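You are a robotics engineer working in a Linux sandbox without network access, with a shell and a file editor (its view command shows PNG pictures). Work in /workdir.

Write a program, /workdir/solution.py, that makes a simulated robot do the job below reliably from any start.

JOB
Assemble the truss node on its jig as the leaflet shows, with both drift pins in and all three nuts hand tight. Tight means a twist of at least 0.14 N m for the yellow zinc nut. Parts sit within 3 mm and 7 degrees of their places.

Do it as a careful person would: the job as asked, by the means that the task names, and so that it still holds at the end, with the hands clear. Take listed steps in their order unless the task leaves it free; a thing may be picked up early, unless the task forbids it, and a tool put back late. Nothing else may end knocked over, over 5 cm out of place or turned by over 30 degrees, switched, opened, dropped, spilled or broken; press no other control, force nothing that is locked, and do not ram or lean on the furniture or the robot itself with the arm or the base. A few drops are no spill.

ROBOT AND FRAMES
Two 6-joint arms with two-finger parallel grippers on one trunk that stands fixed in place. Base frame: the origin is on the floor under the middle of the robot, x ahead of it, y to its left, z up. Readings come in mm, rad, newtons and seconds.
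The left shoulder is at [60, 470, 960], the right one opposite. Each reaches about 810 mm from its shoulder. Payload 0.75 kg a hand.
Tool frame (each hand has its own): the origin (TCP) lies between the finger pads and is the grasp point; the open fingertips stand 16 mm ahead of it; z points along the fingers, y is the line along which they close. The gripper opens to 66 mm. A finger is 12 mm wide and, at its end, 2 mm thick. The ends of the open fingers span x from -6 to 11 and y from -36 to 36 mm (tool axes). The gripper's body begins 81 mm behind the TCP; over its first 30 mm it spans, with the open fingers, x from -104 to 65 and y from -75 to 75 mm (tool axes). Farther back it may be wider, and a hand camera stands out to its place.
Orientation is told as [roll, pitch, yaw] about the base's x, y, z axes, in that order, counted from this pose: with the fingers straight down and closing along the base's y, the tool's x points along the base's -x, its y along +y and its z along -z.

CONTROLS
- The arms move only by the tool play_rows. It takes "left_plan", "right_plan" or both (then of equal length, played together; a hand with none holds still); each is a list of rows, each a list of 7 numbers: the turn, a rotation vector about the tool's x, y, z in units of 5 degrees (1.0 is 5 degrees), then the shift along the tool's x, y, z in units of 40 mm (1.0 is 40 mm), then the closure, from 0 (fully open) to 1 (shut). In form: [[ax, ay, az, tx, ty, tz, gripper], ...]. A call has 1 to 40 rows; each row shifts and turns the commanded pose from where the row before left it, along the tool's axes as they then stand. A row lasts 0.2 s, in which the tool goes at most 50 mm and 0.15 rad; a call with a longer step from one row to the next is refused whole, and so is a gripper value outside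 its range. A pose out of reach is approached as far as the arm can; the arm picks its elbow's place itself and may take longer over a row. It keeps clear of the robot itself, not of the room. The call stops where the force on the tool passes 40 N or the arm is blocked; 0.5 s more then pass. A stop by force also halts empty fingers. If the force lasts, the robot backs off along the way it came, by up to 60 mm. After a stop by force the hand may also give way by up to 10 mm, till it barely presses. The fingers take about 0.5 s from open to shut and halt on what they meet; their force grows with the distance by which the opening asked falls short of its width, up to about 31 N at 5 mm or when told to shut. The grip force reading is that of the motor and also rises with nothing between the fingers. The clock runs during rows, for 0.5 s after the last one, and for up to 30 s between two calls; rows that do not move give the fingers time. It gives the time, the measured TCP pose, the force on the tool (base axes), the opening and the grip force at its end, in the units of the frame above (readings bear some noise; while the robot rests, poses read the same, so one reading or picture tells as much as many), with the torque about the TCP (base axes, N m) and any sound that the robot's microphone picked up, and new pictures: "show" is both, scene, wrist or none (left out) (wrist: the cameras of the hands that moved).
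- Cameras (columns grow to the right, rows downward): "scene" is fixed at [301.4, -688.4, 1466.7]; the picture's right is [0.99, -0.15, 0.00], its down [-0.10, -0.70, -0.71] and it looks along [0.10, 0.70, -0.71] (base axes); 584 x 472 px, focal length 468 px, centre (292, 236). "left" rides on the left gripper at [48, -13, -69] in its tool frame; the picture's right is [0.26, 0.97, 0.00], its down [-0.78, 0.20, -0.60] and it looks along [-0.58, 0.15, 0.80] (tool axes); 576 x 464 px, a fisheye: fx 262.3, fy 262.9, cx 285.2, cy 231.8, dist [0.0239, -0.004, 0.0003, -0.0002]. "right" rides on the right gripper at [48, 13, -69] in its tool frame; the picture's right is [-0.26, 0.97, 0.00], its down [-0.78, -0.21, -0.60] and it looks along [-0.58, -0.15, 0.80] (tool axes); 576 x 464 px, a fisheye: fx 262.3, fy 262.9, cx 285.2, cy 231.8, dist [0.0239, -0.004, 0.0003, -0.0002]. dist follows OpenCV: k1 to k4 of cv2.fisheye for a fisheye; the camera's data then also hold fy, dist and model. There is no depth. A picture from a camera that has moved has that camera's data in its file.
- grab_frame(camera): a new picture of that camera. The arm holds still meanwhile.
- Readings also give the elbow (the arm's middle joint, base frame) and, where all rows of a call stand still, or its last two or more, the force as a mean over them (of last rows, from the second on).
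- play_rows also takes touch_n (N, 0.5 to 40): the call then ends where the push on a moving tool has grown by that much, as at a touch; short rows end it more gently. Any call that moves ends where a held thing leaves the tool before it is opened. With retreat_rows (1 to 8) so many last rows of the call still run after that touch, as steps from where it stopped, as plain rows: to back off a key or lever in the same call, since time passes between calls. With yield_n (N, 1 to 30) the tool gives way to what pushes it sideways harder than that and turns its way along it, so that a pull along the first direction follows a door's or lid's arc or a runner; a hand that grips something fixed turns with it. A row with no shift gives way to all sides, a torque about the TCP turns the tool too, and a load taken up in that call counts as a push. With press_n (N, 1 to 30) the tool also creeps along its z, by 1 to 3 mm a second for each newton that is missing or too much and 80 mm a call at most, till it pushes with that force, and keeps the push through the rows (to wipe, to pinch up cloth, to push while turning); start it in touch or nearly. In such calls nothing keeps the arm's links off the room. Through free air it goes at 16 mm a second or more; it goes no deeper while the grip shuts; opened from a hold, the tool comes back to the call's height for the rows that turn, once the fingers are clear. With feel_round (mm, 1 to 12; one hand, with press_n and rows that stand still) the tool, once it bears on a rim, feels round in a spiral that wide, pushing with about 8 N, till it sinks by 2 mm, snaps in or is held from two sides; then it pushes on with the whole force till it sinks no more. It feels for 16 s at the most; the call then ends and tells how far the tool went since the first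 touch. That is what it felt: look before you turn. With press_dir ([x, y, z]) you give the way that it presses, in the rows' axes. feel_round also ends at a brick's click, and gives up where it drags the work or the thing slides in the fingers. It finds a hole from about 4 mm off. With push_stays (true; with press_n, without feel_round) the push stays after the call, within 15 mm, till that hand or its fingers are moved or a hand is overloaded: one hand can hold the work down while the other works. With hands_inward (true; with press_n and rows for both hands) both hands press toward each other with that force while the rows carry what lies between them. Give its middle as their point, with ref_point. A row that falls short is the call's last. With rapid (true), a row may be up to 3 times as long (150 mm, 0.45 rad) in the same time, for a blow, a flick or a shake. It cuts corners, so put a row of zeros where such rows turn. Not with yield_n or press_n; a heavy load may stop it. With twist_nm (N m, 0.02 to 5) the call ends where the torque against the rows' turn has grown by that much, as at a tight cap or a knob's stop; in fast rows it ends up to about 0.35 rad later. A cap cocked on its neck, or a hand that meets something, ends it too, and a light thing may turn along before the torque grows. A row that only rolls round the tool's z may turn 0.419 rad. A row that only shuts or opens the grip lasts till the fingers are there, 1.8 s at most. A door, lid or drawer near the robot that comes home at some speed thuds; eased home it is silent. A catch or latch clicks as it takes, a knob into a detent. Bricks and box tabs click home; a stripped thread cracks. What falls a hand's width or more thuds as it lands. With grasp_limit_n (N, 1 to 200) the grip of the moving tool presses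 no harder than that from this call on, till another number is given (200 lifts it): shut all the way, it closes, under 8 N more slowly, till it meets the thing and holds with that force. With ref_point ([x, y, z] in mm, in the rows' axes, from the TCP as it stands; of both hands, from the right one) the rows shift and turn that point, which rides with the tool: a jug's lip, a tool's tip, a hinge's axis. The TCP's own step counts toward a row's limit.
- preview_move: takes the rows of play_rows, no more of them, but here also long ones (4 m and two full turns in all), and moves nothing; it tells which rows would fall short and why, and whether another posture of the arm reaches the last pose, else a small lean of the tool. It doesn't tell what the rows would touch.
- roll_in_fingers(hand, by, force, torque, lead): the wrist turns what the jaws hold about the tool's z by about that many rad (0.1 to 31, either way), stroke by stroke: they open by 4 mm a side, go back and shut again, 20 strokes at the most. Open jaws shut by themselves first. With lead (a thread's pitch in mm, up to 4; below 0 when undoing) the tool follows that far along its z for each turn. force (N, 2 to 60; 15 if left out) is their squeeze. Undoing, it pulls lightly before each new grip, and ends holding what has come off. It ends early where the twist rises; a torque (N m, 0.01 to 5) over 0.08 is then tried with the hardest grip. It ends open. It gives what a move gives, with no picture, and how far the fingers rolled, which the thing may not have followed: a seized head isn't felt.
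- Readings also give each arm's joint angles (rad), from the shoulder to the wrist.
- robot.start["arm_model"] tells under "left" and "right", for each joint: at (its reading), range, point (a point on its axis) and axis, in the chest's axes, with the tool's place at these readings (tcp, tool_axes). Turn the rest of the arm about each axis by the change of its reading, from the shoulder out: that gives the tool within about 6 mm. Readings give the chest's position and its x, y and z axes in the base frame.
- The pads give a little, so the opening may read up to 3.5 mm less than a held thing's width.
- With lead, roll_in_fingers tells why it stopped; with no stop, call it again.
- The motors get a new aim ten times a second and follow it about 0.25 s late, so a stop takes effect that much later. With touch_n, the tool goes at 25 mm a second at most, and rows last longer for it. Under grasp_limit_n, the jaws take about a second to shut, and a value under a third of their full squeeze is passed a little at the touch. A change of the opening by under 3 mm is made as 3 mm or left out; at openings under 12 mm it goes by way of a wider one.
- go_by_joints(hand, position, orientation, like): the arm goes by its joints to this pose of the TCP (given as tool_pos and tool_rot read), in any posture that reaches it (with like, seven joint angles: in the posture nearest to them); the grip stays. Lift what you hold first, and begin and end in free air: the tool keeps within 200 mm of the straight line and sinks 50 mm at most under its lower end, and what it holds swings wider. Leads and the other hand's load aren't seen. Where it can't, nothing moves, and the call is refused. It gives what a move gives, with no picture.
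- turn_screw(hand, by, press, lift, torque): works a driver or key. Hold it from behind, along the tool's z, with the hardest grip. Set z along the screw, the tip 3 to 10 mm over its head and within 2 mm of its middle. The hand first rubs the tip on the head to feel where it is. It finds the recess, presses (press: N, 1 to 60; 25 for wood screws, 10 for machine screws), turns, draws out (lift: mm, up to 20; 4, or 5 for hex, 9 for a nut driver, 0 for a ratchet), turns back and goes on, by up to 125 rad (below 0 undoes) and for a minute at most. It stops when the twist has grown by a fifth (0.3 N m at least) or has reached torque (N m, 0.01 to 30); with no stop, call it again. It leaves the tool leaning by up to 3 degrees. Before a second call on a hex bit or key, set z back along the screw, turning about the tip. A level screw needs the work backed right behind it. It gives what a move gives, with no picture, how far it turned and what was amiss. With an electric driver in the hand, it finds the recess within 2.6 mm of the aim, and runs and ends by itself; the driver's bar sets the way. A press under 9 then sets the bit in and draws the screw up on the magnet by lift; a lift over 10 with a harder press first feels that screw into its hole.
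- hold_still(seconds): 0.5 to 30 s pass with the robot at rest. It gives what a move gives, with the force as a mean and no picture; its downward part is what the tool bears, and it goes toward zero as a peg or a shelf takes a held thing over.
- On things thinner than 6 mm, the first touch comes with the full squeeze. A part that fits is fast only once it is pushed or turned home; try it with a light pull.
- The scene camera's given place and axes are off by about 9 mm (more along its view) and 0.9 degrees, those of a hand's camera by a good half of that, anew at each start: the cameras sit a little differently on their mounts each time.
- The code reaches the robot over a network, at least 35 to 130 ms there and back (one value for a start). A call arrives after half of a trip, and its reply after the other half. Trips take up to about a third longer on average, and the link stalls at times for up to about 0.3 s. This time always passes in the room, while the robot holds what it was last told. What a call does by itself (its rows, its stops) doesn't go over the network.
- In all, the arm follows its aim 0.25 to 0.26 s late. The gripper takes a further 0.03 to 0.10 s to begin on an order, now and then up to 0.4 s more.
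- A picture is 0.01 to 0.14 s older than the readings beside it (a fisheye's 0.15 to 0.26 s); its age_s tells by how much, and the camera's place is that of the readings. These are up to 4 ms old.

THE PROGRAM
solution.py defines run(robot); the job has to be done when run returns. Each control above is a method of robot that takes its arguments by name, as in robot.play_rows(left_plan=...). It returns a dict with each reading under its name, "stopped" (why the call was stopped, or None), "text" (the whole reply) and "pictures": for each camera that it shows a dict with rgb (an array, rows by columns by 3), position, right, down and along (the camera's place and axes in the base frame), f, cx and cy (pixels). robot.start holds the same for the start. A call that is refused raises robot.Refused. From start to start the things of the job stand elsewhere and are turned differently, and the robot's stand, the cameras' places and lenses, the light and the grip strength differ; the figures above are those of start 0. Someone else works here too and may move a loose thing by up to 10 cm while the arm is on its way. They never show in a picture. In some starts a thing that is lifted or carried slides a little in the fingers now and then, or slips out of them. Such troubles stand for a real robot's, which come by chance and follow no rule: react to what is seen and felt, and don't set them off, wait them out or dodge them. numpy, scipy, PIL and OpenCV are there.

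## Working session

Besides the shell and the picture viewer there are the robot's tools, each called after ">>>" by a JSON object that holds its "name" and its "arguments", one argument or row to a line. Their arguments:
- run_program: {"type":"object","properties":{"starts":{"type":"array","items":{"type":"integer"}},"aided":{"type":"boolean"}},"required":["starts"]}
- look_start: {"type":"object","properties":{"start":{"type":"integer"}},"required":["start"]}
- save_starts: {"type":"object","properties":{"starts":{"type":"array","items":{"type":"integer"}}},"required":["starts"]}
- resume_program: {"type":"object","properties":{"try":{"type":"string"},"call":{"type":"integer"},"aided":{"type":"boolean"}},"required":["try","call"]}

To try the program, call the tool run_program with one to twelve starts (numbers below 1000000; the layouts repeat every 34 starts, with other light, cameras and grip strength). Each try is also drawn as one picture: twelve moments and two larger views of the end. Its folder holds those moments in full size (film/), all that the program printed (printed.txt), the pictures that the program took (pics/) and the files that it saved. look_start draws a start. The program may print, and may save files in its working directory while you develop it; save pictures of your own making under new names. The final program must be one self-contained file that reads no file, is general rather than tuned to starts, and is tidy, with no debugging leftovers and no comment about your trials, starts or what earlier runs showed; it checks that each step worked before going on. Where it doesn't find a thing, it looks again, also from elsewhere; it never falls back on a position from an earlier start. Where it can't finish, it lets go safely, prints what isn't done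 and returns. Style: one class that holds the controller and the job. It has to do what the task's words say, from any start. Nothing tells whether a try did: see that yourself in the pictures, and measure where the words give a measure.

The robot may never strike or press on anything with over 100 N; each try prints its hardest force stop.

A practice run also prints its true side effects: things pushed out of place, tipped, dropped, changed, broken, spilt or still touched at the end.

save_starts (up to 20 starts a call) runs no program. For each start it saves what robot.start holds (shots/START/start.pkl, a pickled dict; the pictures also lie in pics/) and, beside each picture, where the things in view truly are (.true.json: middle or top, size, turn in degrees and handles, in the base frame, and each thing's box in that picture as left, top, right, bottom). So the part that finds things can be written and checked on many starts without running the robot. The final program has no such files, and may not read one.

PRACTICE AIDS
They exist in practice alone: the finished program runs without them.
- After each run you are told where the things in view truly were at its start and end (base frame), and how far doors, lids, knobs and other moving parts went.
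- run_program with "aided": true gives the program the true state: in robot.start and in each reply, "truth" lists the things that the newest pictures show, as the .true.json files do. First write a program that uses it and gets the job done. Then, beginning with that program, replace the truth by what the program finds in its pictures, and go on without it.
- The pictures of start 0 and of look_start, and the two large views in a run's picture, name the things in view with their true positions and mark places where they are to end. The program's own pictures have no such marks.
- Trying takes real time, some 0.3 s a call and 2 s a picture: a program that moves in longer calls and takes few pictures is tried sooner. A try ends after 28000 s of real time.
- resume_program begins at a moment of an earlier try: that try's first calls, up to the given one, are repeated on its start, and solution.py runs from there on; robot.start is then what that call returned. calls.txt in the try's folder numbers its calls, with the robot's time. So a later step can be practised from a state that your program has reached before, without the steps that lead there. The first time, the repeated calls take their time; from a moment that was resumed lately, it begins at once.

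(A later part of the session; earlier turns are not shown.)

```bash
cd /workdir && python show.py 051_start298 0 606 -q | grep -v "^   jig\|^   parts" | cut -c1-230 | grep -n -B12 -A22 "force\|left the tool" | head -110
```

```text
1-== tube strut call 0 index 0
2-   plan tube strut held False left cost 6.63 -> None [-78.    90.    16.85] toolz [ 0.  0. -1.] took 5.2
3-   inspect tube strut v33 share 0.80 n 150 change [ 1.46 -0.42 -0.47] at [527.6  382.21 764.81] onjig [166.31 407.06  24.7 ] yaw -94.0 lean 2.2
4-   plan tube strut held False left cost 6.72 -> None [-78.    90.    16.85] toolz [-0.04 -0.01 -1.  ] took 2.2
5-   held tube strut v39 share 0.11 n 19 change [-0.05  0.09 -0.19] [ 1.45 -0.35  0.24] w 33.4
6-   plan tube strut held True left cost 6.57 -> None [-78.    90.    16.85] toolz [0. 0. 1.] took 1.4
7-   held tube strut v42 share 0.49 n 86 change [-0.26  0.   -0.26] [ 0.27  0.36 -0.11] w 33.4
8-== tube strut call 48 index 48
9-   plan tube strut held False right cost 4.04 -> tube strut [135.   0.  40.] toolz [-0.01  0.52 -0.85] took 2.2
10-   inspect tube strut v53 share 0.65 n 81 change [ 2.36  0.63 -1.13] at [282.37  68.33 755.74] onjig [-75.64  90.65  15.72] yaw 75.0 lean 5.7
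11-   plan tube strut held False right cost 4.09 -> tube strut [135.   0.  40.] toolz [ 0.07  0.51 -0.86] took 2.0
12:62 play_rows go/follow/follow/play 8 t 135.2 right [290.7, 92.6, 809.7] w 0.0 F [0.4, 0.6, 0.0] stopped in row 6 (right hand): the held thing left the tool; the commanded pose is now the measured one
13-   mishap {}
14-== tube strut call 65 index 65
15-   plan tube strut held False right cost 6.71 -> tube strut [135.   0.  40.] toolz [ 0.04  0.51 -0.86] took 3.9
16-   inspect tube strut v74 share 0.75 n 140 change [ 0.16 -0.28  0.53] at [281.43  68.67 757.16] onjig [-76.57  91.    17.14] yaw 74.9 lean 7.3
17-   plan tube strut held False right cost 6.75 -> tube strut [135.   0.  40.] toolz [ 0.03  0.51 -0.86] took 1.7
18-   held tube strut v80 share 0.16 n 27 change [-0.71  0.02  0.07] [ 0.01 -0.08 -0.  ] w 33.3
19-   plan tube strut held True right cost 4.81 -> tube strut [135.   0.  40.] toolz [-0. -0.  1.] took 1.2
20-   held tube strut v84 share 0.13 n 20 change [-0.08  0.08  0.07] [ 0.22 -0.03  0.1 ] w 33.3
21-   held tube strut v86 share 0.18 n 20 change [-0.06  0.01  0.12] [ 0.1  -0.01  0.06] w 33.3
22-   held tube strut v97 share 0.12 n 16 change [-0.15 -0.01  0.25] [-0.01  0.05  0.01] w 33.3
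23-   enter {'ok': True, 'misses': 0}
24-   inspect tube strut v103 share 0.69 n 144 change [0.56 0.87 0.26] at [492.52 -23.74 780.29] onjig [135.56   0.88  40.26] yaw -0.1 lean 0.9
25-== long brace call 103 index 103
26-   plan long brace held False left cost 0.64 -> long brace [113.14 113.14  40.  ] toolz [ 0.01  0.09 -1.  ] took 0.1
27-   inspect long brace v108 share 0.99 n 173 change [-1.   -0.2  -0.95] at [356.29 348.53 764.5 ] onjig [ -4.66 371.68  24.43] yaw 83.8 lean 0.1
28-   plan long brace held False left cost 0.66 -> long brace [113.14 113.14  40.  ] toolz [ 0.01  0.09 -1.  ] took 0.1
29-   held long brace v114 share 0.93 n 141 change [ 0.03 -0.18 -0.19] [-0.56 -0.06 -0.13] w 39.6
30-   plan long brace held True left cost 0.59 -> long brace [113.14 113.14  40.  ] toolz [-0. -0.  1.] took 0.0
31-   held long brace v117 share 0.83 n 127 change [-0.04  0.03 -0.04] [-0.11  0.15 -0.01] w 39.6
32-   held long brace v119 share 0.90 n 137 change [-0.  0. -0.] [-0.03 -0.04  0.02] w 39.6
33-   held long brace v122 share 0.93 n 142 change [ 0.01 -0.   -0.04] [-0.   -0.02 -0.01] w 39.6
34-   enter {'ok': True, 'misses': 0}
--
137-   plan nut held False right cost 2.56 -> left nut [67.18 67.18 52.  ] toolz [ 0.33  0.47 -0.82] took 0.1
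138-   plan nut held False right cost 1.20 -> left nut [67.18 67.18 52.  ] toolz [ 0.24  0.24 -0.94] took 0.1
139-   inspect nut v411 share 0.85 n 76 change [-0.5   0.38 -0.75] at [ 561.97 -483.07  745.19] onjig [ 210.16 -457.35    5.04] yaw -154.5 lean 0.0
140-   plan nut held False right cost 2.03 -> left nut [67.18 67.18 52.  ] toolz [ 0.31  0.14 -0.94] took 0.0
141-   held nut v417 share 0.75 n 55 change [0.56 0.18 0.3 ] [ 0.82 -0.14  1.2 ] w 18.1
142-   plan nut held True right cost 0.16 -> left nut [67.18 67.18 52.  ] toolz [-0. -0.  1.] took 0.0
143-   held nut v420 share 0.79 n 57 change [ 0.05 -0.06 -0.06] [-0.16 -0.14 -0.19] w 18.1
144-   held nut v422 share 0.77 n 56 change [-0.02 -0.02  0.09] [ 0.04 -0.01  0.03] w 18.1
145-   enter {'ok': True, 'misses': 0}
146-   inspect nut v431 share 0.76 n 68 change [ 0.03 -0.09  0.03] at [424.85  42.92 802.09] onjig [67.21 67.09 62.03] yaw -154.3 lean 0.8
147-== left nut call 431 index 431
148-   strokes {'arm': 'left', 'cost': np.float64(1.04), 'tilt': 0, 'span': 240}
149:491 play_rows swing/follow/follow/play 40 t 1068.1 left [420.2, 60.5, 808.1] w 0.0 F [-3.1, 3.4, 2.2] stopped in row 37 (left hand): the force on the tool passed its limit at 41 N (the readings are from after the stop); the comman
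150-   inspect nut v496 share 0.59 n 43 change [-0.37  0.11  0.07] at [424.45  43.11 792.13] onjig [66.8  67.28 52.07] yaw -5.5 lean 4.5
151-   inspect nut v496 share 0.43 n 37 change [-0.38  0.11  0.07] at [424.45  43.11 792.13] onjig [66.8  67.28 52.07] yaw -5.5 lean 4.5
152-== left nut call 496 index 496
153-   strokes {'arm': 'left', 'cost': np.float64(1.01), 'tilt': 0, 'span': 240}
154-504 play_rows swing/follow/follow/play 40 t 1084.4 left [429.5, 51.5, 808.2] w 18.2 F [-1.2, 1.2, 1.6] stopped in row 4 (left hand): the torque grew by the amount asked; the commanded pose is now the measured one
155-   proof {'twist': np.float64(0.49), 'width': 19.2}
156-   inspect nut v514 share 0.71 n 48 change [-0.12  0.02 -0.55] at [424.69  43.03 791.51] onjig [67.05 67.2  51.45] yaw 52.0 lean 0.1
157-== right nut call 514 index 514
158-   plan nut held False right cost 2.42 -> right nut [ 67.18 -67.18  52.  ] toolz [ 0.33  0.47 -0.82] took 0.1
159-   inspect nut v519 share 1.00 n 54 change [-0.18  0.5   1.96] at [ 667.83 -177.96  746.95] onjig [ 312.61 -151.08    6.78] yaw 120.1 lean 1.4
160-   plan nut held False right cost 2.73 -> right nut [ 67.18 -67.18  52.  ] toolz [ 0.27  0.49 -0.83] took 0.1
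161-   held nut v525 share 0.76 n 45 change [-0.29  0.42 -0.06] [-1.04  1.5   0.52] w 17.9
162-   plan nut held True right cost 0.32 -> right nut [ 67.18 -67.18  52.  ] toolz [-0.  0.  1.] took 0.0
163-   held nut v528 share 0.71 n 42 change [-0.16 -0.08  0.03] [-0.66  1.21  0.05] w 17.9
164-   held nut v530 share 0.23 n 16 change [-0.07 -0.03 -0.02] [-0.15  0.25 -0.02] w 17.9
165-   enter {'ok': True, 'misses': 0}
166-   inspect nut v541 share 0.49 n 39 change [-0.63 -0.07  0.03] at [422.67 -91.41 802.11] onjig [ 66.55 -67.25  62.04] yaw 155.3 lean 0.6
167-== right nut call 541 index 541
168-   strokes {'arm': 'right', 'cost': np.float64(0.84), 'tilt': 0, 'span': 240}
169-592 play_rows swing/follow/follow/play 35 t 1350.5 right [427.4, -84.4, 806.5] w 18.1 F [-2.9, -3.4, 1.0] stopped in row 27 (right hand): the torque grew by the amount asked; the commanded pose is now the measured one
170-   proof {'twist': np.float64(0.44), 'width': 18.2}
171-   inspect nut v602 share 0.48 n 38 change [-0.06  0.01  0.13] at [423.23 -91.34 792.22] onjig [ 67.11 -67.17  52.14] yaw -52.4 lean 0.0
```

```bash
cd /workdir && python show.py 051_start298 462 496 -v | cut -c1-200 | grep -v "^   \(follow\|go\) " | head -70; cat show.py
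```

```text
462 go_by_joints attempt/tighten/set_aim/jump 0 t 925.0 left [424.3, 47.7, 813.4] w 33.1 F [8.6, -9.6, -3.0] 
463 play_rows swing/follow/follow/play 38 t 933.2 left [428.6, 51.3, 814.1] w 33.1 F [7.5, -7.8, -1.5] 
464 play_rows attempt/tighten/set_fingers/play 2 t 934.4 left [427.9, 51.6, 814.3] w 18.1 F [4.8, -4.7, -0.1] 
465 play_rows swing/follow/follow/play 38 t 948.2 left [424.9, 48.0, 813.1] w 17.9 F [0.6, -1.0, -0.2] 
466 play_rows attempt/tighten/set_fingers/play 2 t 949.3 left [424.8, 46.7, 811.8] w 33.0 F [7.6, -10.0, -2.0] 
467 go_by_joints attempt/tighten/set_aim/jump 0 t 950.1 left [424.2, 47.7, 811.9] w 33.0 F [7.8, -9.3, -1.9] 
468 play_rows swing/follow/follow/play 38 t 958.3 left [429.1, 52.1, 812.4] w 33.0 F [6.4, -5.3, -1.9] 
469 play_rows attempt/tighten/set_fingers/play 2 t 959.5 left [428.2, 52.0, 812.3] w 18.1 F [8.8, -8.6, 0.2] 
470 play_rows swing/follow/follow/play 38 t 972.0 left [424.2, 48.1, 811.3] w 18.1 F [3.1, -2.9, -1.3] 
471 play_rows attempt/tighten/set_fingers/play 2 t 973.2 left [424.1, 47.9, 811.5] w 33.1 F [1.5, -3.5, -2.1] 
472 go_by_joints attempt/tighten/set_aim/jump 0 t 974.2 left [424.1, 47.8, 811.8] w 33.1 F [5.7, -7.1, -1.7] 
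473 play_rows swing/follow/follow/play 38 t 982.4 left [429.3, 52.0, 811.3] w 33.1 F [7.0, -7.9, -2.1] 
474 play_rows attempt/tighten/set_fingers/play 2 t 983.6 left [427.9, 52.0, 811.3] w 18.1 F [6.1, -5.7, 0.8] 
475 play_rows swing/follow/follow/play 38 t 995.4 left [424.4, 47.9, 810.1] w 18.1 F [2.4, -2.2, 0.3] 
476 play_rows attempt/tighten/set_fingers/play 2 t 996.5 left [424.3, 47.7, 810.4] w 33.1 F [2.5, -3.1, -1.8] 
477 go_by_joints attempt/tighten/set_aim/jump 0 t 997.3 left [424.3, 47.7, 810.6] w 33.1 F [6.0, -7.4, -2.2] 
478 play_rows swing/follow/follow/play 38 t 1005.5 left [429.0, 52.1, 810.4] w 33.1 F [5.3, -6.5, -3.1] 
479 play_rows attempt/tighten/set_fingers/play 2 t 1006.6 left [428.2, 52.1, 810.5] w 18.1 F [3.3, -2.5, -0.9] 
480 play_rows swing/follow/follow/play 38 t 1017.2 left [424.2, 47.9, 809.6] w 18.1 F [2.4, -1.8, 0.2] 
481 play_rows attempt/tighten/set_fingers/play 2 t 1018.4 left [424.1, 47.8, 809.9] w 33.1 F [2.9, -3.7, -1.4] 
482 go_by_joints attempt/tighten/set_aim/jump 0 t 1019.2 left [424.1, 47.7, 810.0] w 33.1 F [4.4, -4.7, -2.2] 
483 play_rows swing/follow/follow/play 38 t 1027.4 left [428.6, 51.6, 807.6] w 33.1 F [8.2, -8.7, -1.6] 
484 play_rows attempt/tighten/set_fingers/play 2 t 1028.5 left [427.9, 51.7, 807.8] w 18.1 F [6.5, -6.5, -0.2] 
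485 play_rows swing/follow/follow/play 40 t 1039.9 left [429.0, 46.7, 807.2] w 18.1 F [-7.7, 9.1, 0.4] 
486 play_rows swing/follow/follow/play 35 t 1047.5 left [424.5, 48.3, 806.9] w 18.1 F [3.7, -2.9, -1.9] 
487 play_rows attempt/tighten/set_fingers/play 2 t 1048.6 left [424.3, 48.2, 807.2] w 33.1 F [2.4, -3.5, -2.9] 
488 go_by_joints attempt/tighten/set_aim/jump 0 t 1049.4 left [424.5, 47.9, 807.7] w 33.1 F [2.7, -3.9, -1.7] 
489 play_rows swing/follow/follow/play 38 t 1057.6 left [428.4, 51.1, 807.4] w 33.1 F [8.1, -9.4, -2.7] 
490 play_rows attempt/tighten/set_fingers/play 2 t 1058.8 left [427.8, 51.2, 807.6] w 17.9 F [0.6, -0.8, -2.9] 
491 play_rows swing/follow/follow/play 40 t 1068.1 left [420.2, 60.5, 808.1] w 0.0 F [-3.1, 3.4, 2.2] stopped in row 37 (left hand): the force on the tool passed its limit at 41 N (the readings are fr
492 go_by_joints follow/play/set_aim/jump 0 t 1068.9 left [420.1, 60.5, 808.1] w 0.0 F [-0.9, 1.7, -1.5] 
493 play_rows tighten/let_go/set_fingers/play 2 t 1070.1 left [419.9, 60.1, 808.3] w 29.0 F [-1.8, 1.2, -0.4] 
494 play_rows go/follow/follow/play 8 t 1072.2 left [419.4, 60.8, 851.5] w 29.0 F [-1.0, 0.7, -3.6] 
495 play_rows tighten/let_go/set_fingers/play 2 t 1073.4 left [419.5, 61.2, 853.0] w 66.0 F [0.0, -0.1, -3.6] 
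   jig v496 share 0.68 n 241 change [-0.03 -0.21  0.26] [ 0.06  0.04 -0.13]
   inspect nut v496 share 0.59 n 43 change [-0.37  0.11  0.07] at [424.45  43.11 792.13] onjig [66.8  67.28 52.07] yaw -5.5 lean 4.5
   inspect nut v496 share 0.43 n 37 change [-0.38  0.11  0.07] at [424.45  43.11 792.13] onjig [66.8  67.28 52.07] yaw -5.5 lean 4.5
== left nut call 496 index 496
   strokes {'arm': 'left', 'cost': np.float64(1.01), 'tilt': 0, 'span': 240}
from replay import *
def show(run, first=0, last=999):
    log=load(run); i=-1
    for e in log:
        if e['name']!='note': i+=1
        if not first<=i<=last: continue
        if e['name']=='note':
            w=e['what']
            if w=='jig': print(f"   jig v{e['view']} share {e['share']:.2f} n {e['count']:.0f} change {e['change'][:3]} {e['change'][3:]/DEGREE}")
            elif w=='held': print(f"   held {e['kind']} v{e['view']} share {e['share']:.2f} n {e['count']:.0f} change {e['change'][:3]} {e['change'][3:]/DEGREE} w {e['width']}")
            elif w=='inspect': print(f"   inspect {e['kind']} v{e['view']} share {e['share']:.2f} n {e['count']:.0f} change {e['change']} at {e['frame'][:3,3]} onjig {e['onjig'][:3,3]} yaw {heading(e['onjig'])/DEGREE:.1f} lean {lean(e['onjig'])/DEGREE:.1f}")
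            elif w=='go' and '-q' in sys.argv: pass
            elif w=='go': print(f"   go {e['by']} miss {e['miss']} turn {e['turn']/DEGREE} z {e['z']:.1f}")
            elif w=='plan': print(f"   plan {e['kind']} held {e['held']} {e['arm']} cost {e['cost']:.2f} -> {e['step']} {e['target'][:3,3]} toolz {e['tool'][:3,2]} took {e['took']:.1f}")
            elif w=='parts': print('   parts', [(k,f[:3,3].round().tolist(),round(s,2)) for k,f,s in e['parts']])
            elif w=='follow': pass
            elif w=='checkpoint': print('==',e['label'],'call',e['call'],'index',i)
            else: print('  ',w,{k:v for k,v in e.items() if k not in('name','what')})
        elif e['name']=='refused': print(i,'refused',e['e'][:200])
        elif e['name']!='start' and ('-v' in sys.argv or e['o'].get('stopped')):
            o=e['o']; h=next((h for h in('left','right') if h+'_plan' in e['k']),e['k'].get('hand'))
            if h: print(i,e['name'],'/'.join(e['stack'][-4:]),len(e['k'].get(h+'_plan',[])),'t',o['t'],h,o[h+'_tool_pos'],'w',o[h+'_width'],'F',o[h+'_contact_force'],o['stopped'] or '')
if __name__=='__main__':
    a=[x for x in sys.argv[1:] if x[0]!='-']; show(a[0],*map(int,a[1:]))
```

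>>> {"name": "run_program", "arguments": {
  "starts": [307,308,309,310,311,312,313,314,315,316,317,318]
}}

```text
start 307: the program ran to its end; ended at 1523 s after 670 calls; force stops 0; side effects: none; picture: runs/052_start307/film.png
truly, at the start (base frame, mm): long flat brace middle [394.0, 380.0, 765.0], turned -84.0 degrees; short flat brace middle [478.0, 389.0, 765.0], turned -84.0 degrees; tube strut middle [422.0, 248.0, 757.0], turned 89.0 degrees; drift pin middle [590.0, -222.0, 792.0], turned -90.0 degrees; drift pin middle [590.0, -302.0, 792.0], turned -90.0 degrees; large washer middle [505.0, -204.0, 759.0], turned -90.0 degrees; large washer middle [505.0, -262.0, 759.0], turned -90.0 degrees; large washer middle [505.0, -320.0, 759.0], turned -90.0 degrees; yellow zinc nut middle [576.0, -148.0, 757.0], turned 179.0 degrees; yellow zinc nut middle [334.0, -89.0, 745.0], turned 58.0 degrees; yellow zinc nut middle [381.0, -418.0, 745.0], turned 120.0 degrees; fixings holder middle [507.0, -262.0, 760.0], turned -90.0 degrees; brace rest middle [478.0, 389.0, 750.0], turned -84.0 degrees
truly, at the end (base frame, mm): long flat brace middle [523.0, 143.0, 780.0], turned -135.0 degrees; short flat brace middle [513.0, -73.0, 780.0], turned -45.0 degrees; tube strut middle [546.0, 29.0, 780.0], turned -90.0 degrees; drift pin middle [569.0, 189.0, 794.0], turned -116.0 degrees; drift pin middle [550.0, -107.0, 795.0], turned -72.0 degrees; large washer middle [485.0, 30.0, 785.0], turned -115.0 degrees; large washer middle [477.0, 96.0, 785.0], turned -81.0 degrees; large washer middle [477.0, -38.0, 785.0], turned -113.0 degrees; yellow zinc nut middle [477.0, -37.0, 792.0], turned 155.0 degrees; yellow zinc nut middle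 [485.0, 30.0, 792.0], turned 52.0 degrees; yellow zinc nut middle [477.0, 97.0, 792.0], turned 135.0 degrees; brace rest middle [478.0, 389.0, 750.0], turned -84.0 degrees; fixings holder middle [507.0, -262.0, 760.0], turned -90.0 degrees
twist 0.36
twist 0.39
twist 0.29
The truss node is assembled.

start 308: the program ran to its end; ended at 1652 s after 713 calls; force stops 1, the hardest at 40 N; side effects: none; picture: runs/052_start308/film.png
truly, at the start (base frame, mm): long flat brace middle [378.0, 401.0, 765.0], turned -90.0 degrees; short flat brace middle [463.0, 401.0, 765.0], turned -90.0 degrees; tube strut middle [655.0, 351.0, 757.0], turned 167.0 degrees; drift pin middle [568.0, -313.0, 792.0], turned -101.0 degrees; drift pin middle [553.0, -392.0, 792.0], turned -101.0 degrees; large washer middle [489.0, -279.0, 759.0], turned -101.0 degrees; large washer middle [477.0, -336.0, 759.0], turned -101.0 degrees; large washer middle [466.0, -393.0, 759.0], turned -101.0 degrees; yellow zinc nut middle [664.0, -159.0, 745.0], turned -176.0 degrees; yellow zinc nut middle [348.0, -120.0, 745.0], turned 65.0 degrees; yellow zinc nut middle [341.0, -186.0, 745.0], turned -150.0 degrees; fixings holder middle [480.0, -336.0, 760.0], turned -101.0 degrees; brace rest middle [463.0, 401.0, 750.0], turned -90.0 degrees
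truly, at the end (base frame, mm): long flat brace middle [524.0, 143.0, 780.0], turned -135.0 degrees; short flat brace middle [513.0, -72.0, 780.0], turned -45.0 degrees; tube strut middle [546.0, 30.0, 780.0], turned -90.0 degrees; drift pin middle [570.0, 189.0, 795.0], turned -176.0 degrees; drift pin middle [548.0, -108.0, 795.0], turned -67.0 degrees; large washer middle [485.0, 31.0, 785.0], turned -128.0 degrees; large washer middle [477.0, 97.0, 785.0], turned -86.0 degrees; large washer middle [478.0, -36.0, 785.0], turned -117.0 degrees; yellow zinc nut middle [477.0, -37.0, 792.0], turned -144.0 degrees; yellow zinc nut middle [485.0, 30.0, 792.0], turned 178.0 degrees; yellow zinc nut middle [477.0, 97.0, 792.0], turned -133.0 degrees; brace rest middle [463.0, 401.0, 750.0], turned -90.0 degrees; fixings holder middle [480.0, -337.0, 760.0], turned -101.0 degrees
the long brace didn't go on
the right arm was stopped (right hand): the force on the tool passed its limit at 40 N (the readings are from after the stop); the commanded pose is now the measured one
the right arm was stopped in row 6 (right hand): the held thing left the tool; the commanded pose is now the measured one
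twist 0.28
twist 0.42
twist 0.21
The truss node is assembled.

start 309: the program ran to its end; ended at 1366 s after 574 calls; force stops 0; side effects: none; picture: runs/052_start309/film.png
truly, at the start (base frame, mm): long flat brace middle [436.0, 447.0, 765.0], turned -100.0 degrees; short flat brace middle [520.0, 432.0, 765.0], turned -100.0 degrees; tube strut middle [645.0, 444.0, 765.0], turned 70.0 degrees; drift pin middle [557.0, -207.0, 792.0], turned -61.0 degrees; drift pin middle [596.0, -277.0, 792.0], turned -61.0 degrees; large washer middle [474.0, -232.0, 759.0], turned -61.0 degrees; large washer middle [502.0, -283.0, 759.0], turned -61.0 degrees; large washer middle [530.0, -334.0, 759.0], turned -61.0 degrees; yellow zinc nut middle [291.0, -310.0, 745.0], turned -39.0 degrees; yellow zinc nut middle [336.0, -277.0, 745.0], turned 60.0 degrees; yellow zinc nut middle [293.0, -259.0, 745.0], turned 152.0 degrees; fixings holder middle [504.0, -282.0, 760.0], turned -61.0 degrees
truly, at the end (base frame, mm): long flat brace middle [473.0, 193.0, 780.0], turned -135.0 degrees; short flat brace middle [463.0, -23.0, 780.0], turned 135.0 degrees; tube strut middle [494.0, 79.0, 780.0], turned -90.0 degrees; drift pin middle [519.0, 239.0, 794.0], turned -107.0 degrees; drift pin middle [498.0, -58.0, 794.0], turned -44.0 degrees; large washer middle [435.0, 81.0, 785.0], turned -101.0 degrees; large washer middle [427.0, 146.0, 785.0], turned 55.0 degrees; large washer middle [428.0, 14.0, 785.0], turned 21.0 degrees; yellow zinc nut middle [427.0, 13.0, 792.0], turned 76.0 degrees; yellow zinc nut middle [435.0, 80.0, 792.0], turned 50.0 degrees; yellow zinc nut middle [427.0, 147.0, 792.0], turned -86.0 degrees; brace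 rest middle [520.0, 432.0, 750.0], turned -100.0 degrees; fixings holder middle [504.0, -282.0, 760.0], turned -61.0 degrees
twist 0.45
twist 0.48
twist 0.38
The truss node is assembled.

start 310: the program ran to its end; ended at 1572 s after 699 calls; force stops 0; side effects: none; picture: runs/052_start310/film.png
truly, at the start (base frame, mm): long flat brace middle [333.0, 400.0, 765.0], turned -80.0 degrees; short flat brace middle [417.0, 414.0, 765.0], turned -80.0 degrees; tube strut middle [612.0, 269.0, 757.0], turned -36.0 degrees; drift pin middle [616.0, -163.0, 792.0], turned -90.0 degrees; drift pin middle [616.0, -243.0, 792.0], turned -90.0 degrees; large washer middle [531.0, -145.0, 759.0], turned -90.0 degrees; large washer middle [531.0, -203.0, 759.0], turned -90.0 degrees; large washer middle [531.0, -261.0, 759.0], turned -90.0 degrees; yellow zinc nut middle [465.0, -186.0, 755.0], turned 28.0 degrees; yellow zinc nut middle [373.0, -378.0, 745.0], turned -167.0 degrees; yellow zinc nut middle [279.0, -24.0, 745.0], turned -162.0 degrees
truly, at the end (base frame, mm): long flat brace middle [473.0, 192.0, 780.0], turned 45.0 degrees; short flat brace middle [463.0, -23.0, 780.0], turned -45.0 degrees; tube strut middle [496.0, 80.0, 780.0], turned -90.0 degrees; drift pin middle [518.0, 238.0, 795.0], turned 179.0 degrees; drift pin middle [499.0, -57.0, 795.0], turned -62.0 degrees; large washer middle [435.0, 81.0, 785.0], turned -96.0 degrees; large washer middle [428.0, 146.0, 785.0], turned -54.0 degrees; large washer middle [428.0, 13.0, 785.0], turned -114.0 degrees; yellow zinc nut middle [427.0, 147.0, 792.0], turned 89.0 degrees; yellow zinc nut middle [427.0, 13.0, 792.0], turned 95.0 degrees; yellow zinc nut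 middle [435.0, 80.0, 792.0], turned -108.0 degrees; brace rest middle [417.0, 414.0, 750.0], turned -80.0 degrees; fixings holder middle [534.0, -203.0, 760.0], turned -90.0 degrees
twist 0.36
twist 0.3
twist 0.25
The truss node is assembled.

start 311: the program ran to its end; ended at 1365 s after 632 calls; force stops 0; side effects: none; picture: runs/052_start311/film.png
truly, at the start (base frame, mm): long flat brace middle [356.0, 325.0, 765.0], turned -70.0 degrees; short flat brace middle [436.0, 354.0, 765.0], turned -70.0 degrees; tube strut middle [626.0, 288.0, 757.0], turned -163.0 degrees; drift pin middle [559.0, -327.0, 792.0], turned -101.0 degrees; drift pin middle [543.0, -405.0, 792.0], turned -101.0 degrees; large washer middle [479.0, -292.0, 759.0], turned -101.0 degrees; large washer middle [468.0, -349.0, 759.0], turned -101.0 degrees; large washer middle [456.0, -406.0, 759.0], turned -101.0 degrees; yellow zinc nut middle [527.0, -211.0, 757.0], turned 45.0 degrees; yellow zinc nut middle [718.0, -359.0, 745.0], turned -74.0 degrees; yellow zinc nut middle [512.0, -516.0, 745.0], turned -124.0 degrees; fixings holder middle [470.0, -350.0, 760.0], turned -101.0 degrees; brace rest middle [436.0, 354.0, 750.0], turned -70.0 degrees; truss node leaflet middle [763.0, -66.0, 873.0], turned -76.0 degrees
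truly, at the end (base frame, mm): long flat brace middle [474.0, 93.0, 780.0], turned 45.0 degrees; short flat brace middle [462.0, -122.0, 780.0], turned 135.0 degrees; tube strut middle [496.0, -19.0, 780.0], turned -90.0 degrees; drift pin middle [519.0, 139.0, 795.0], turned 15.0 degrees; drift pin middle [498.0, -157.0, 795.0], turned -78.0 degrees; large washer middle [435.0, -19.0, 785.0], turned -115.0 degrees; large washer middle [427.0, 48.0, 785.0], turned -100.0 degrees; large washer middle [427.0, -86.0, 785.0], turned -121.0 degrees; yellow zinc nut middle [435.0, -20.0, 792.0], turned 91.0 degrees; yellow zinc nut middle [427.0, -87.0, 792.0], turned -84.0 degrees; yellow zinc nut middle [427.0, 47.0, 792.0], turned 48.0 degrees; brace rest middle [436.0, 354.0, 750.0], turned -70.0 degrees; fixings holder middle [470.0, -350.0, 760.0], turned -101.0 degrees
twist 0.4
the left nut didn't go on
twist 0.42
twist 0.44
The truss node is assembled.

start 312: the program ran to its end; ended at 1302 s after 619 calls; force stops 0; side effects: none; picture: runs/052_start312/film.png
truly, at the start (base frame, mm): long flat brace middle [394.0, 313.0, 765.0], turned -85.0 degrees; short flat brace middle [479.0, 320.0, 765.0], turned -85.0 degrees; tube strut middle [610.0, 332.0, 764.0], turned -100.0 degrees; drift pin middle [466.0, -289.0, 792.0], turned -90.0 degrees; drift pin middle [466.0, -369.0, 792.0], turned -90.0 degrees; large washer middle [381.0, -271.0, 759.0], turned -90.0 degrees; large washer middle [381.0, -329.0, 759.0], turned -90.0 degrees; large washer middle [381.0, -387.0, 759.0], turned -90.0 degrees; yellow zinc nut middle [644.0, -312.0, 745.0], turned 125.0 degrees; yellow zinc nut middle [390.0, -495.0, 745.0], turned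 158.0 degrees; yellow zinc nut middle [420.0, -199.0, 757.0], turned -81.0 degrees; fixings holder middle [384.0, -329.0, 760.0], turned -90.0 degrees
truly, at the end (base frame, mm): long flat brace middle [474.0, 93.0, 780.0], turned 45.0 degrees; short flat brace middle [463.0, -123.0, 780.0], turned 135.0 degrees; tube strut middle [496.0, -19.0, 780.0], turned -90.0 degrees; drift pin middle [519.0, 139.0, 795.0], turned 27.0 degrees; drift pin middle [499.0, -158.0, 795.0], turned -76.0 degrees; large washer middle [436.0, -20.0, 785.0], turned -101.0 degrees; large washer middle [428.0, 48.0, 785.0], turned -125.0 degrees; large washer middle [428.0, -87.0, 785.0], turned -116.0 degrees; yellow zinc nut middle [427.0, 47.0, 792.0], turned 142.0 degrees; yellow zinc nut middle [427.0, -87.0, 792.0], turned -145.0 degrees; yellow zinc nut middle [435.0, -20.0, 792.0], turned -31.0 degrees; fixings holder middle [384.0, -329.0, 760.0], turned -90.0 degrees; brace rest middle [479.0, 320.0, 750.0], turned -85.0 degrees
twist 0.5
twist 0.49
twist 0.46
The truss node is assembled.

start 313: the program ran to its end; ended at 1432 s after 658 calls; force stops 0; side effects: none; picture: runs/052_start313/film.png
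truly, at the start (base frame, mm): long flat brace middle [414.0, 317.0, 765.0], turned -72.0 degrees; short flat brace middle [495.0, 343.0, 765.0], turned -72.0 degrees; tube strut middle [300.0, 235.0, 757.0], turned 3.0 degrees; drift pin middle [537.0, -270.0, 792.0], turned -82.0 degrees; drift pin middle [548.0, -349.0, 792.0], turned -82.0 degrees; large washer middle [451.0, -264.0, 759.0], turned -82.0 degrees; large washer middle [459.0, -321.0, 759.0], turned -82.0 degrees; large washer middle [467.0, -379.0, 759.0], turned -82.0 degrees; yellow zinc nut middle [537.0, -42.0, 757.0], turned 58.0 degrees; yellow zinc nut middle [483.0, -474.0, 745.0], turned 106.0 degrees; yellow zinc nut middle [356.0, -264.0, 755.0], turned -64.0 degrees; fixings holder middle [461.0, -321.0, 760.0], turned -82.0 degrees; brace rest middle [495.0, 343.0, 750.0], turned -72.0 degrees; truss node leaflet middle [753.0, -67.0, 873.0], turned -78.0 degrees
truly, at the end (base frame, mm): long flat brace middle [473.0, 93.0, 780.0], turned 45.0 degrees; short flat brace middle [463.0, -122.0, 780.0], turned 135.0 degrees; tube strut middle [496.0, -19.0, 780.0], turned -90.0 degrees; drift pin middle [519.0, 139.0, 795.0], turned -125.0 degrees; drift pin middle [499.0, -157.0, 795.0], turned -59.0 degrees; large washer middle [436.0, -20.0, 785.0], turned -100.0 degrees; large washer middle [428.0, 48.0, 785.0], turned 112.0 degrees; large washer middle [427.0, -87.0, 785.0], turned -116.0 degrees; yellow zinc nut middle [435.0, -20.0, 792.0], turned 29.0 degrees; yellow zinc nut middle [427.0, -87.0, 792.0], turned 164.0 degrees; yellow zinc nut middle [427.0, 47.0, 792.0], turned 26.0 degrees; brace rest middle [495.0, 343.0, 750.0], turned -72.0 degrees; fixings holder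 middle [461.0, -321.0, 760.0], turned -82.0 degrees
twist 0.44
twist 0.43
twist 0.5
The truss node is assembled.

start 314: the program ran to its end; ended at 1468 s after 633 calls; force stops 0; side effects: none; picture: runs/052_start314/film.png
truly, at the start (base frame, mm): long flat brace middle [330.0, 408.0, 765.0], turned -98.0 degrees; short flat brace middle [414.0, 396.0, 765.0], turned -98.0 degrees; tube strut middle [535.0, 403.0, 765.0], turned -21.0 degrees; drift pin middle [476.0, -184.0, 792.0], turned -87.0 degrees; drift pin middle [481.0, -264.0, 792.0], turned -87.0 degrees; large washer middle [390.0, -170.0, 759.0], turned -87.0 degrees; large washer middle [393.0, -228.0, 759.0], turned -87.0 degrees; large washer middle [397.0, -286.0, 759.0], turned -87.0 degrees; yellow zinc nut middle [297.0, -307.0, 755.0], turned 159.0 degrees; yellow zinc nut middle [553.0, -289.0, 745.0], turned -143.0 degrees; yellow zinc nut middle [582.0, -127.0, 745.0], turned 30.0 degrees; brace rest middle [414.0, 396.0, 750.0], turned -98.0 degrees
truly, at the end (base frame, mm): long flat brace middle [424.0, 193.0, 780.0], turned 45.0 degrees; short flat brace middle [413.0, -22.0, 780.0], turned 135.0 degrees; tube strut middle [446.0, 81.0, 780.0], turned -90.0 degrees; drift pin middle [469.0, 239.0, 795.0], turned 155.0 degrees; drift pin middle [448.0, -58.0, 795.0], turned -73.0 degrees; large washer middle [385.0, 81.0, 785.0], turned -110.0 degrees; large washer middle [378.0, 147.0, 785.0], turned -99.0 degrees; large washer middle [377.0, 14.0, 785.0], turned -89.0 degrees; yellow zinc nut middle [377.0, 147.0, 792.0], turned 106.0 degrees; yellow zinc nut middle [377.0, 13.0, 792.0], turned -65.0 degrees; yellow zinc nut middle [385.0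, 80.0, 792.0], turned 49.0 degrees; brace rest middle [414.0, 396.0, 750.0], turned -98.0 degrees; fixings holder middle [396.0, -228.0, 760.0], turned -87.0 degrees
twist 0.51
the left nut didn't go on
twist 0.41
twist 0.5
The truss node is assembled.

start 315: the program ran to its end; ended at 1555 s after 690 calls; force stops 0; side effects: none; picture: runs/052_start315/film.png
truly, at the start (base frame, mm): long flat brace middle [448.0, 425.0, 765.0], turned -100.0 degrees; short flat brace middle [532.0, 411.0, 765.0], turned -100.0 degrees; tube strut middle [678.0, 418.0, 763.0], turned -116.0 degrees; drift pin middle [552.0, -193.0, 792.0], turned -90.0 degrees; drift pin middle [552.0, -273.0, 792.0], turned -90.0 degrees; large washer middle [467.0, -175.0, 759.0], turned -90.0 degrees; large washer middle [467.0, -233.0, 759.0], turned -90.0 degrees; large washer middle [467.0, -291.0, 759.0], turned -90.0 degrees; yellow zinc nut middle [736.0, -290.0, 745.0], turned 19.0 degrees; yellow zinc nut middle [293.0, 41.0, 745.0], turned -156.0 degrees; yellow zinc nut middle [441.0, -369.0, 745.0], turned 8.0 degrees
truly, at the end (base frame, mm): long flat brace middle [473.0, 193.0, 780.0], turned -135.0 degrees; short flat brace middle [463.0, -23.0, 780.0], turned 136.0 degrees; tube strut middle [494.0, 81.0, 780.0], turned -90.0 degrees; drift pin middle [499.0, -57.0, 795.0], turned -79.0 degrees; large washer middle [436.0, 80.0, 785.0], turned -96.0 degrees; large washer middle [428.0, 147.0, 785.0], turned -67.0 degrees; large washer middle [428.0, 13.0, 785.0], turned -113.0 degrees; yellow zinc nut middle [427.0, 13.0, 792.0], turned 33.0 degrees; yellow zinc nut middle [435.0, 80.0, 792.0], turned -71.0 degrees; yellow zinc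 nut middle [427.0, 147.0, 792.0], turned 34.0 degrees; brace rest middle [532.0, 411.0, 750.0], turned -100.0 degrees; fixings holder middle [469.0, -233.0, 760.0], turned -90.0 degrees
twist 0.47
the nut isn't where it was
twist 0.48
twist 0.42
The truss node is assembled.

start 316: the program ran to its end; ended at 1371 s after 615 calls; force stops 0; side effects: none; picture: runs/052_start316/film.png
truly, at the start (base frame, mm): long flat brace middle [431.0, 245.0, 765.0], turned -103.0 degrees; short flat brace middle [514.0, 227.0, 765.0], turned -103.0 degrees; tube strut middle [322.0, 215.0, 757.0], turned -9.0 degrees; drift pin middle [538.0, -461.0, 792.0], turned -118.0 degrees; drift pin middle [501.0, -532.0, 792.0], turned -118.0 degrees; large washer middle [471.0, -406.0, 759.0], turned -118.0 degrees; large washer middle [444.0, -457.0, 759.0], turned -118.0 degrees; large washer middle [417.0, -508.0, 759.0], turned -118.0 degrees; yellow zinc nut middle [473.0, -227.0, 757.0], turned 62.0 degrees; yellow zinc nut middle [626.0, -466.0, 745.0], turned -107.0 degrees; yellow zinc nut middle [640.0, -180.0, 745.0], turned 148.0 degrees; brace rest middle [514.0, 227.0, 750.0], turned -103.0 degrees; fixings holder middle [446.0, -458.0, 760.0], turned -118.0 degrees
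truly, at the end (base frame, mm): long flat brace middle [472.0, -7.0, 780.0], turned -135.0 degrees; short flat brace middle [463.0, -223.0, 780.0], turned 135.0 degrees; tube strut middle [496.0, -120.0, 780.0], turned -90.0 degrees; drift pin middle [519.0, 39.0, 795.0], turned -34.0 degrees; drift pin middle [499.0, -258.0, 795.0], turned -51.0 degrees; large washer middle [436.0, -120.0, 785.0], turned -129.0 degrees; large washer middle [426.0, -53.0, 785.0], turned -55.0 degrees; large washer middle [428.0, -187.0, 785.0], turned -105.0 degrees; yellow zinc nut middle [435.0, -120.0, 792.0], turned 10.0 degrees; yellow zinc nut middle [427.0, -53.0, 792.0], turned -32.0 degrees; yellow zinc nut middle [427.0, -187.0, 792.0], turned -23.0 degrees; fixings holder middle [446.0, -458.0, 760.0], turned -118.0 degrees; brace rest middle [514.0, 227.0, 750.0], turned -103.0 degrees
twist 0.41
twist 0.39
twist 0.43
The truss node is assembled.

start 317: the program ran to its end; ended at 1564 s after 662 calls; force stops 0; side effects: none; picture: runs/052_start317/film.png
truly, at the start (base frame, mm): long flat brace middle [460.0, 472.0, 765.0], turned -95.0 degrees; short flat brace middle [544.0, 465.0, 765.0], turned -95.0 degrees; tube strut middle [682.0, 385.0, 757.0], turned -176.0 degrees; drift pin middle [626.0, -122.0, 792.0], turned -89.0 degrees; drift pin middle [628.0, -202.0, 792.0], turned -89.0 degrees; large washer middle [540.0, -106.0, 759.0], turned -89.0 degrees; large washer middle [542.0, -164.0, 759.0], turned -89.0 degrees; large washer middle [543.0, -222.0, 759.0], turned -89.0 degrees; yellow zinc nut middle [332.0, 82.0, 745.0], turned -143.0 degrees; yellow zinc nut middle [627.0, -299.0, 745.0], turned -43.0 degrees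; yellow zinc nut middle [368.0, -119.0, 745.0], turned -121.0 degrees; brace rest middle [544.0, 465.0, 750.0], turned -95.0 degrees
truly, at the end (base frame, mm): long flat brace middle [523.0, 243.0, 780.0], turned -135.0 degrees; short flat brace middle [513.0, 27.0, 780.0], turned 135.0 degrees; tube strut middle [546.0, 129.0, 780.0], turned -90.0 degrees; drift pin middle [569.0, 289.0, 794.0], turned -110.0 degrees; drift pin middle [548.0, -8.0, 794.0], turned -78.0 degrees; large washer middle [486.0, 130.0, 785.0], turned -86.0 degrees; large washer middle [478.0, 197.0, 785.0], turned 157.0 degrees; large washer middle [478.0, 63.0, 785.0], turned -114.0 degrees; yellow zinc nut middle [485.0, 130.0, 792.0], turned -90.0 degrees; yellow zinc nut middle [477.0, 63.0, 792.0], turned -16.0 degrees; yellow zinc nut middle [477.0, 197.0, 792.0], turned -45.0 degrees; brace rest middle [544.0, 465.0, 750.0], turned -95.0 degrees; fixings holder middle [544.0, -164.0, 760.0], turned -89.0 degrees
twist 0.44
twist 0.49
twist 0.49
The truss node is assembled.

start 318: the program ran to its end; ended at 1712 s after 789 calls; force stops 0; side effects: none; picture: runs/052_start318/film.png
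truly, at the start (base frame, mm): long flat brace middle [468.0, 324.0, 765.0], turned -95.0 degrees; short flat brace middle [553.0, 317.0, 765.0], turned -95.0 degrees; tube strut middle [699.0, 339.0, 761.0], turned -31.0 degrees; drift pin middle [539.0, -322.0, 792.0], turned -92.0 degrees; drift pin middle [537.0, -402.0, 792.0], turned -92.0 degrees; large washer middle [455.0, -301.0, 759.0], turned -92.0 degrees; large washer middle [453.0, -359.0, 759.0], turned -92.0 degrees; large washer middle [452.0, -417.0, 759.0], turned -92.0 degrees; yellow zinc nut middle [342.0, -45.0, 745.0], turned -164.0 degrees; yellow zinc nut middle [560.0, -71.0, 757.0], turned -136.0 degrees; yellow zinc nut middle [753.0, -416.0, 745.0], turned 143.0 degrees; fixings holder middle [456.0, -359.0, 760.0], turned -92.0 degrees; brace rest middle [553.0, 317.0, 750.0], turned -95.0 degrees
truly, at the end (base frame, mm): long flat brace middle [524.0, 93.0, 780.0], turned -135.0 degrees; short flat brace middle [513.0, -122.0, 780.0], turned 134.0 degrees; tube strut middle [545.0, -21.0, 780.0], turned -90.0 degrees; drift pin middle [569.0, 139.0, 794.0], turned 170.0 degrees; drift pin middle [548.0, -158.0, 794.0], turned -69.0 degrees; large washer middle [486.0, -20.0, 785.0], turned -113.0 degrees; large washer middle [478.0, 47.0, 785.0], turned -113.0 degrees; large washer middle [478.0, -87.0, 785.0], turned 5.0 degrees; yellow zinc nut middle [485.0, -20.0, 792.0], turned -151.0 degrees; yellow zinc nut middle [477.0, 47.0, 792.0], turned -146.0 degrees; yellow zinc nut middle [477.0, -87.0, 792.0], turned -97.0 degrees; fixings holder middle [456.0, -359.0, 760.0], turned -92.0 degrees; brace rest middle [553.0, 317.0, 750.0], turned -95.0 degrees
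twist 0.38
twist 0.41
twist 0.54
The truss node is assembled.
```

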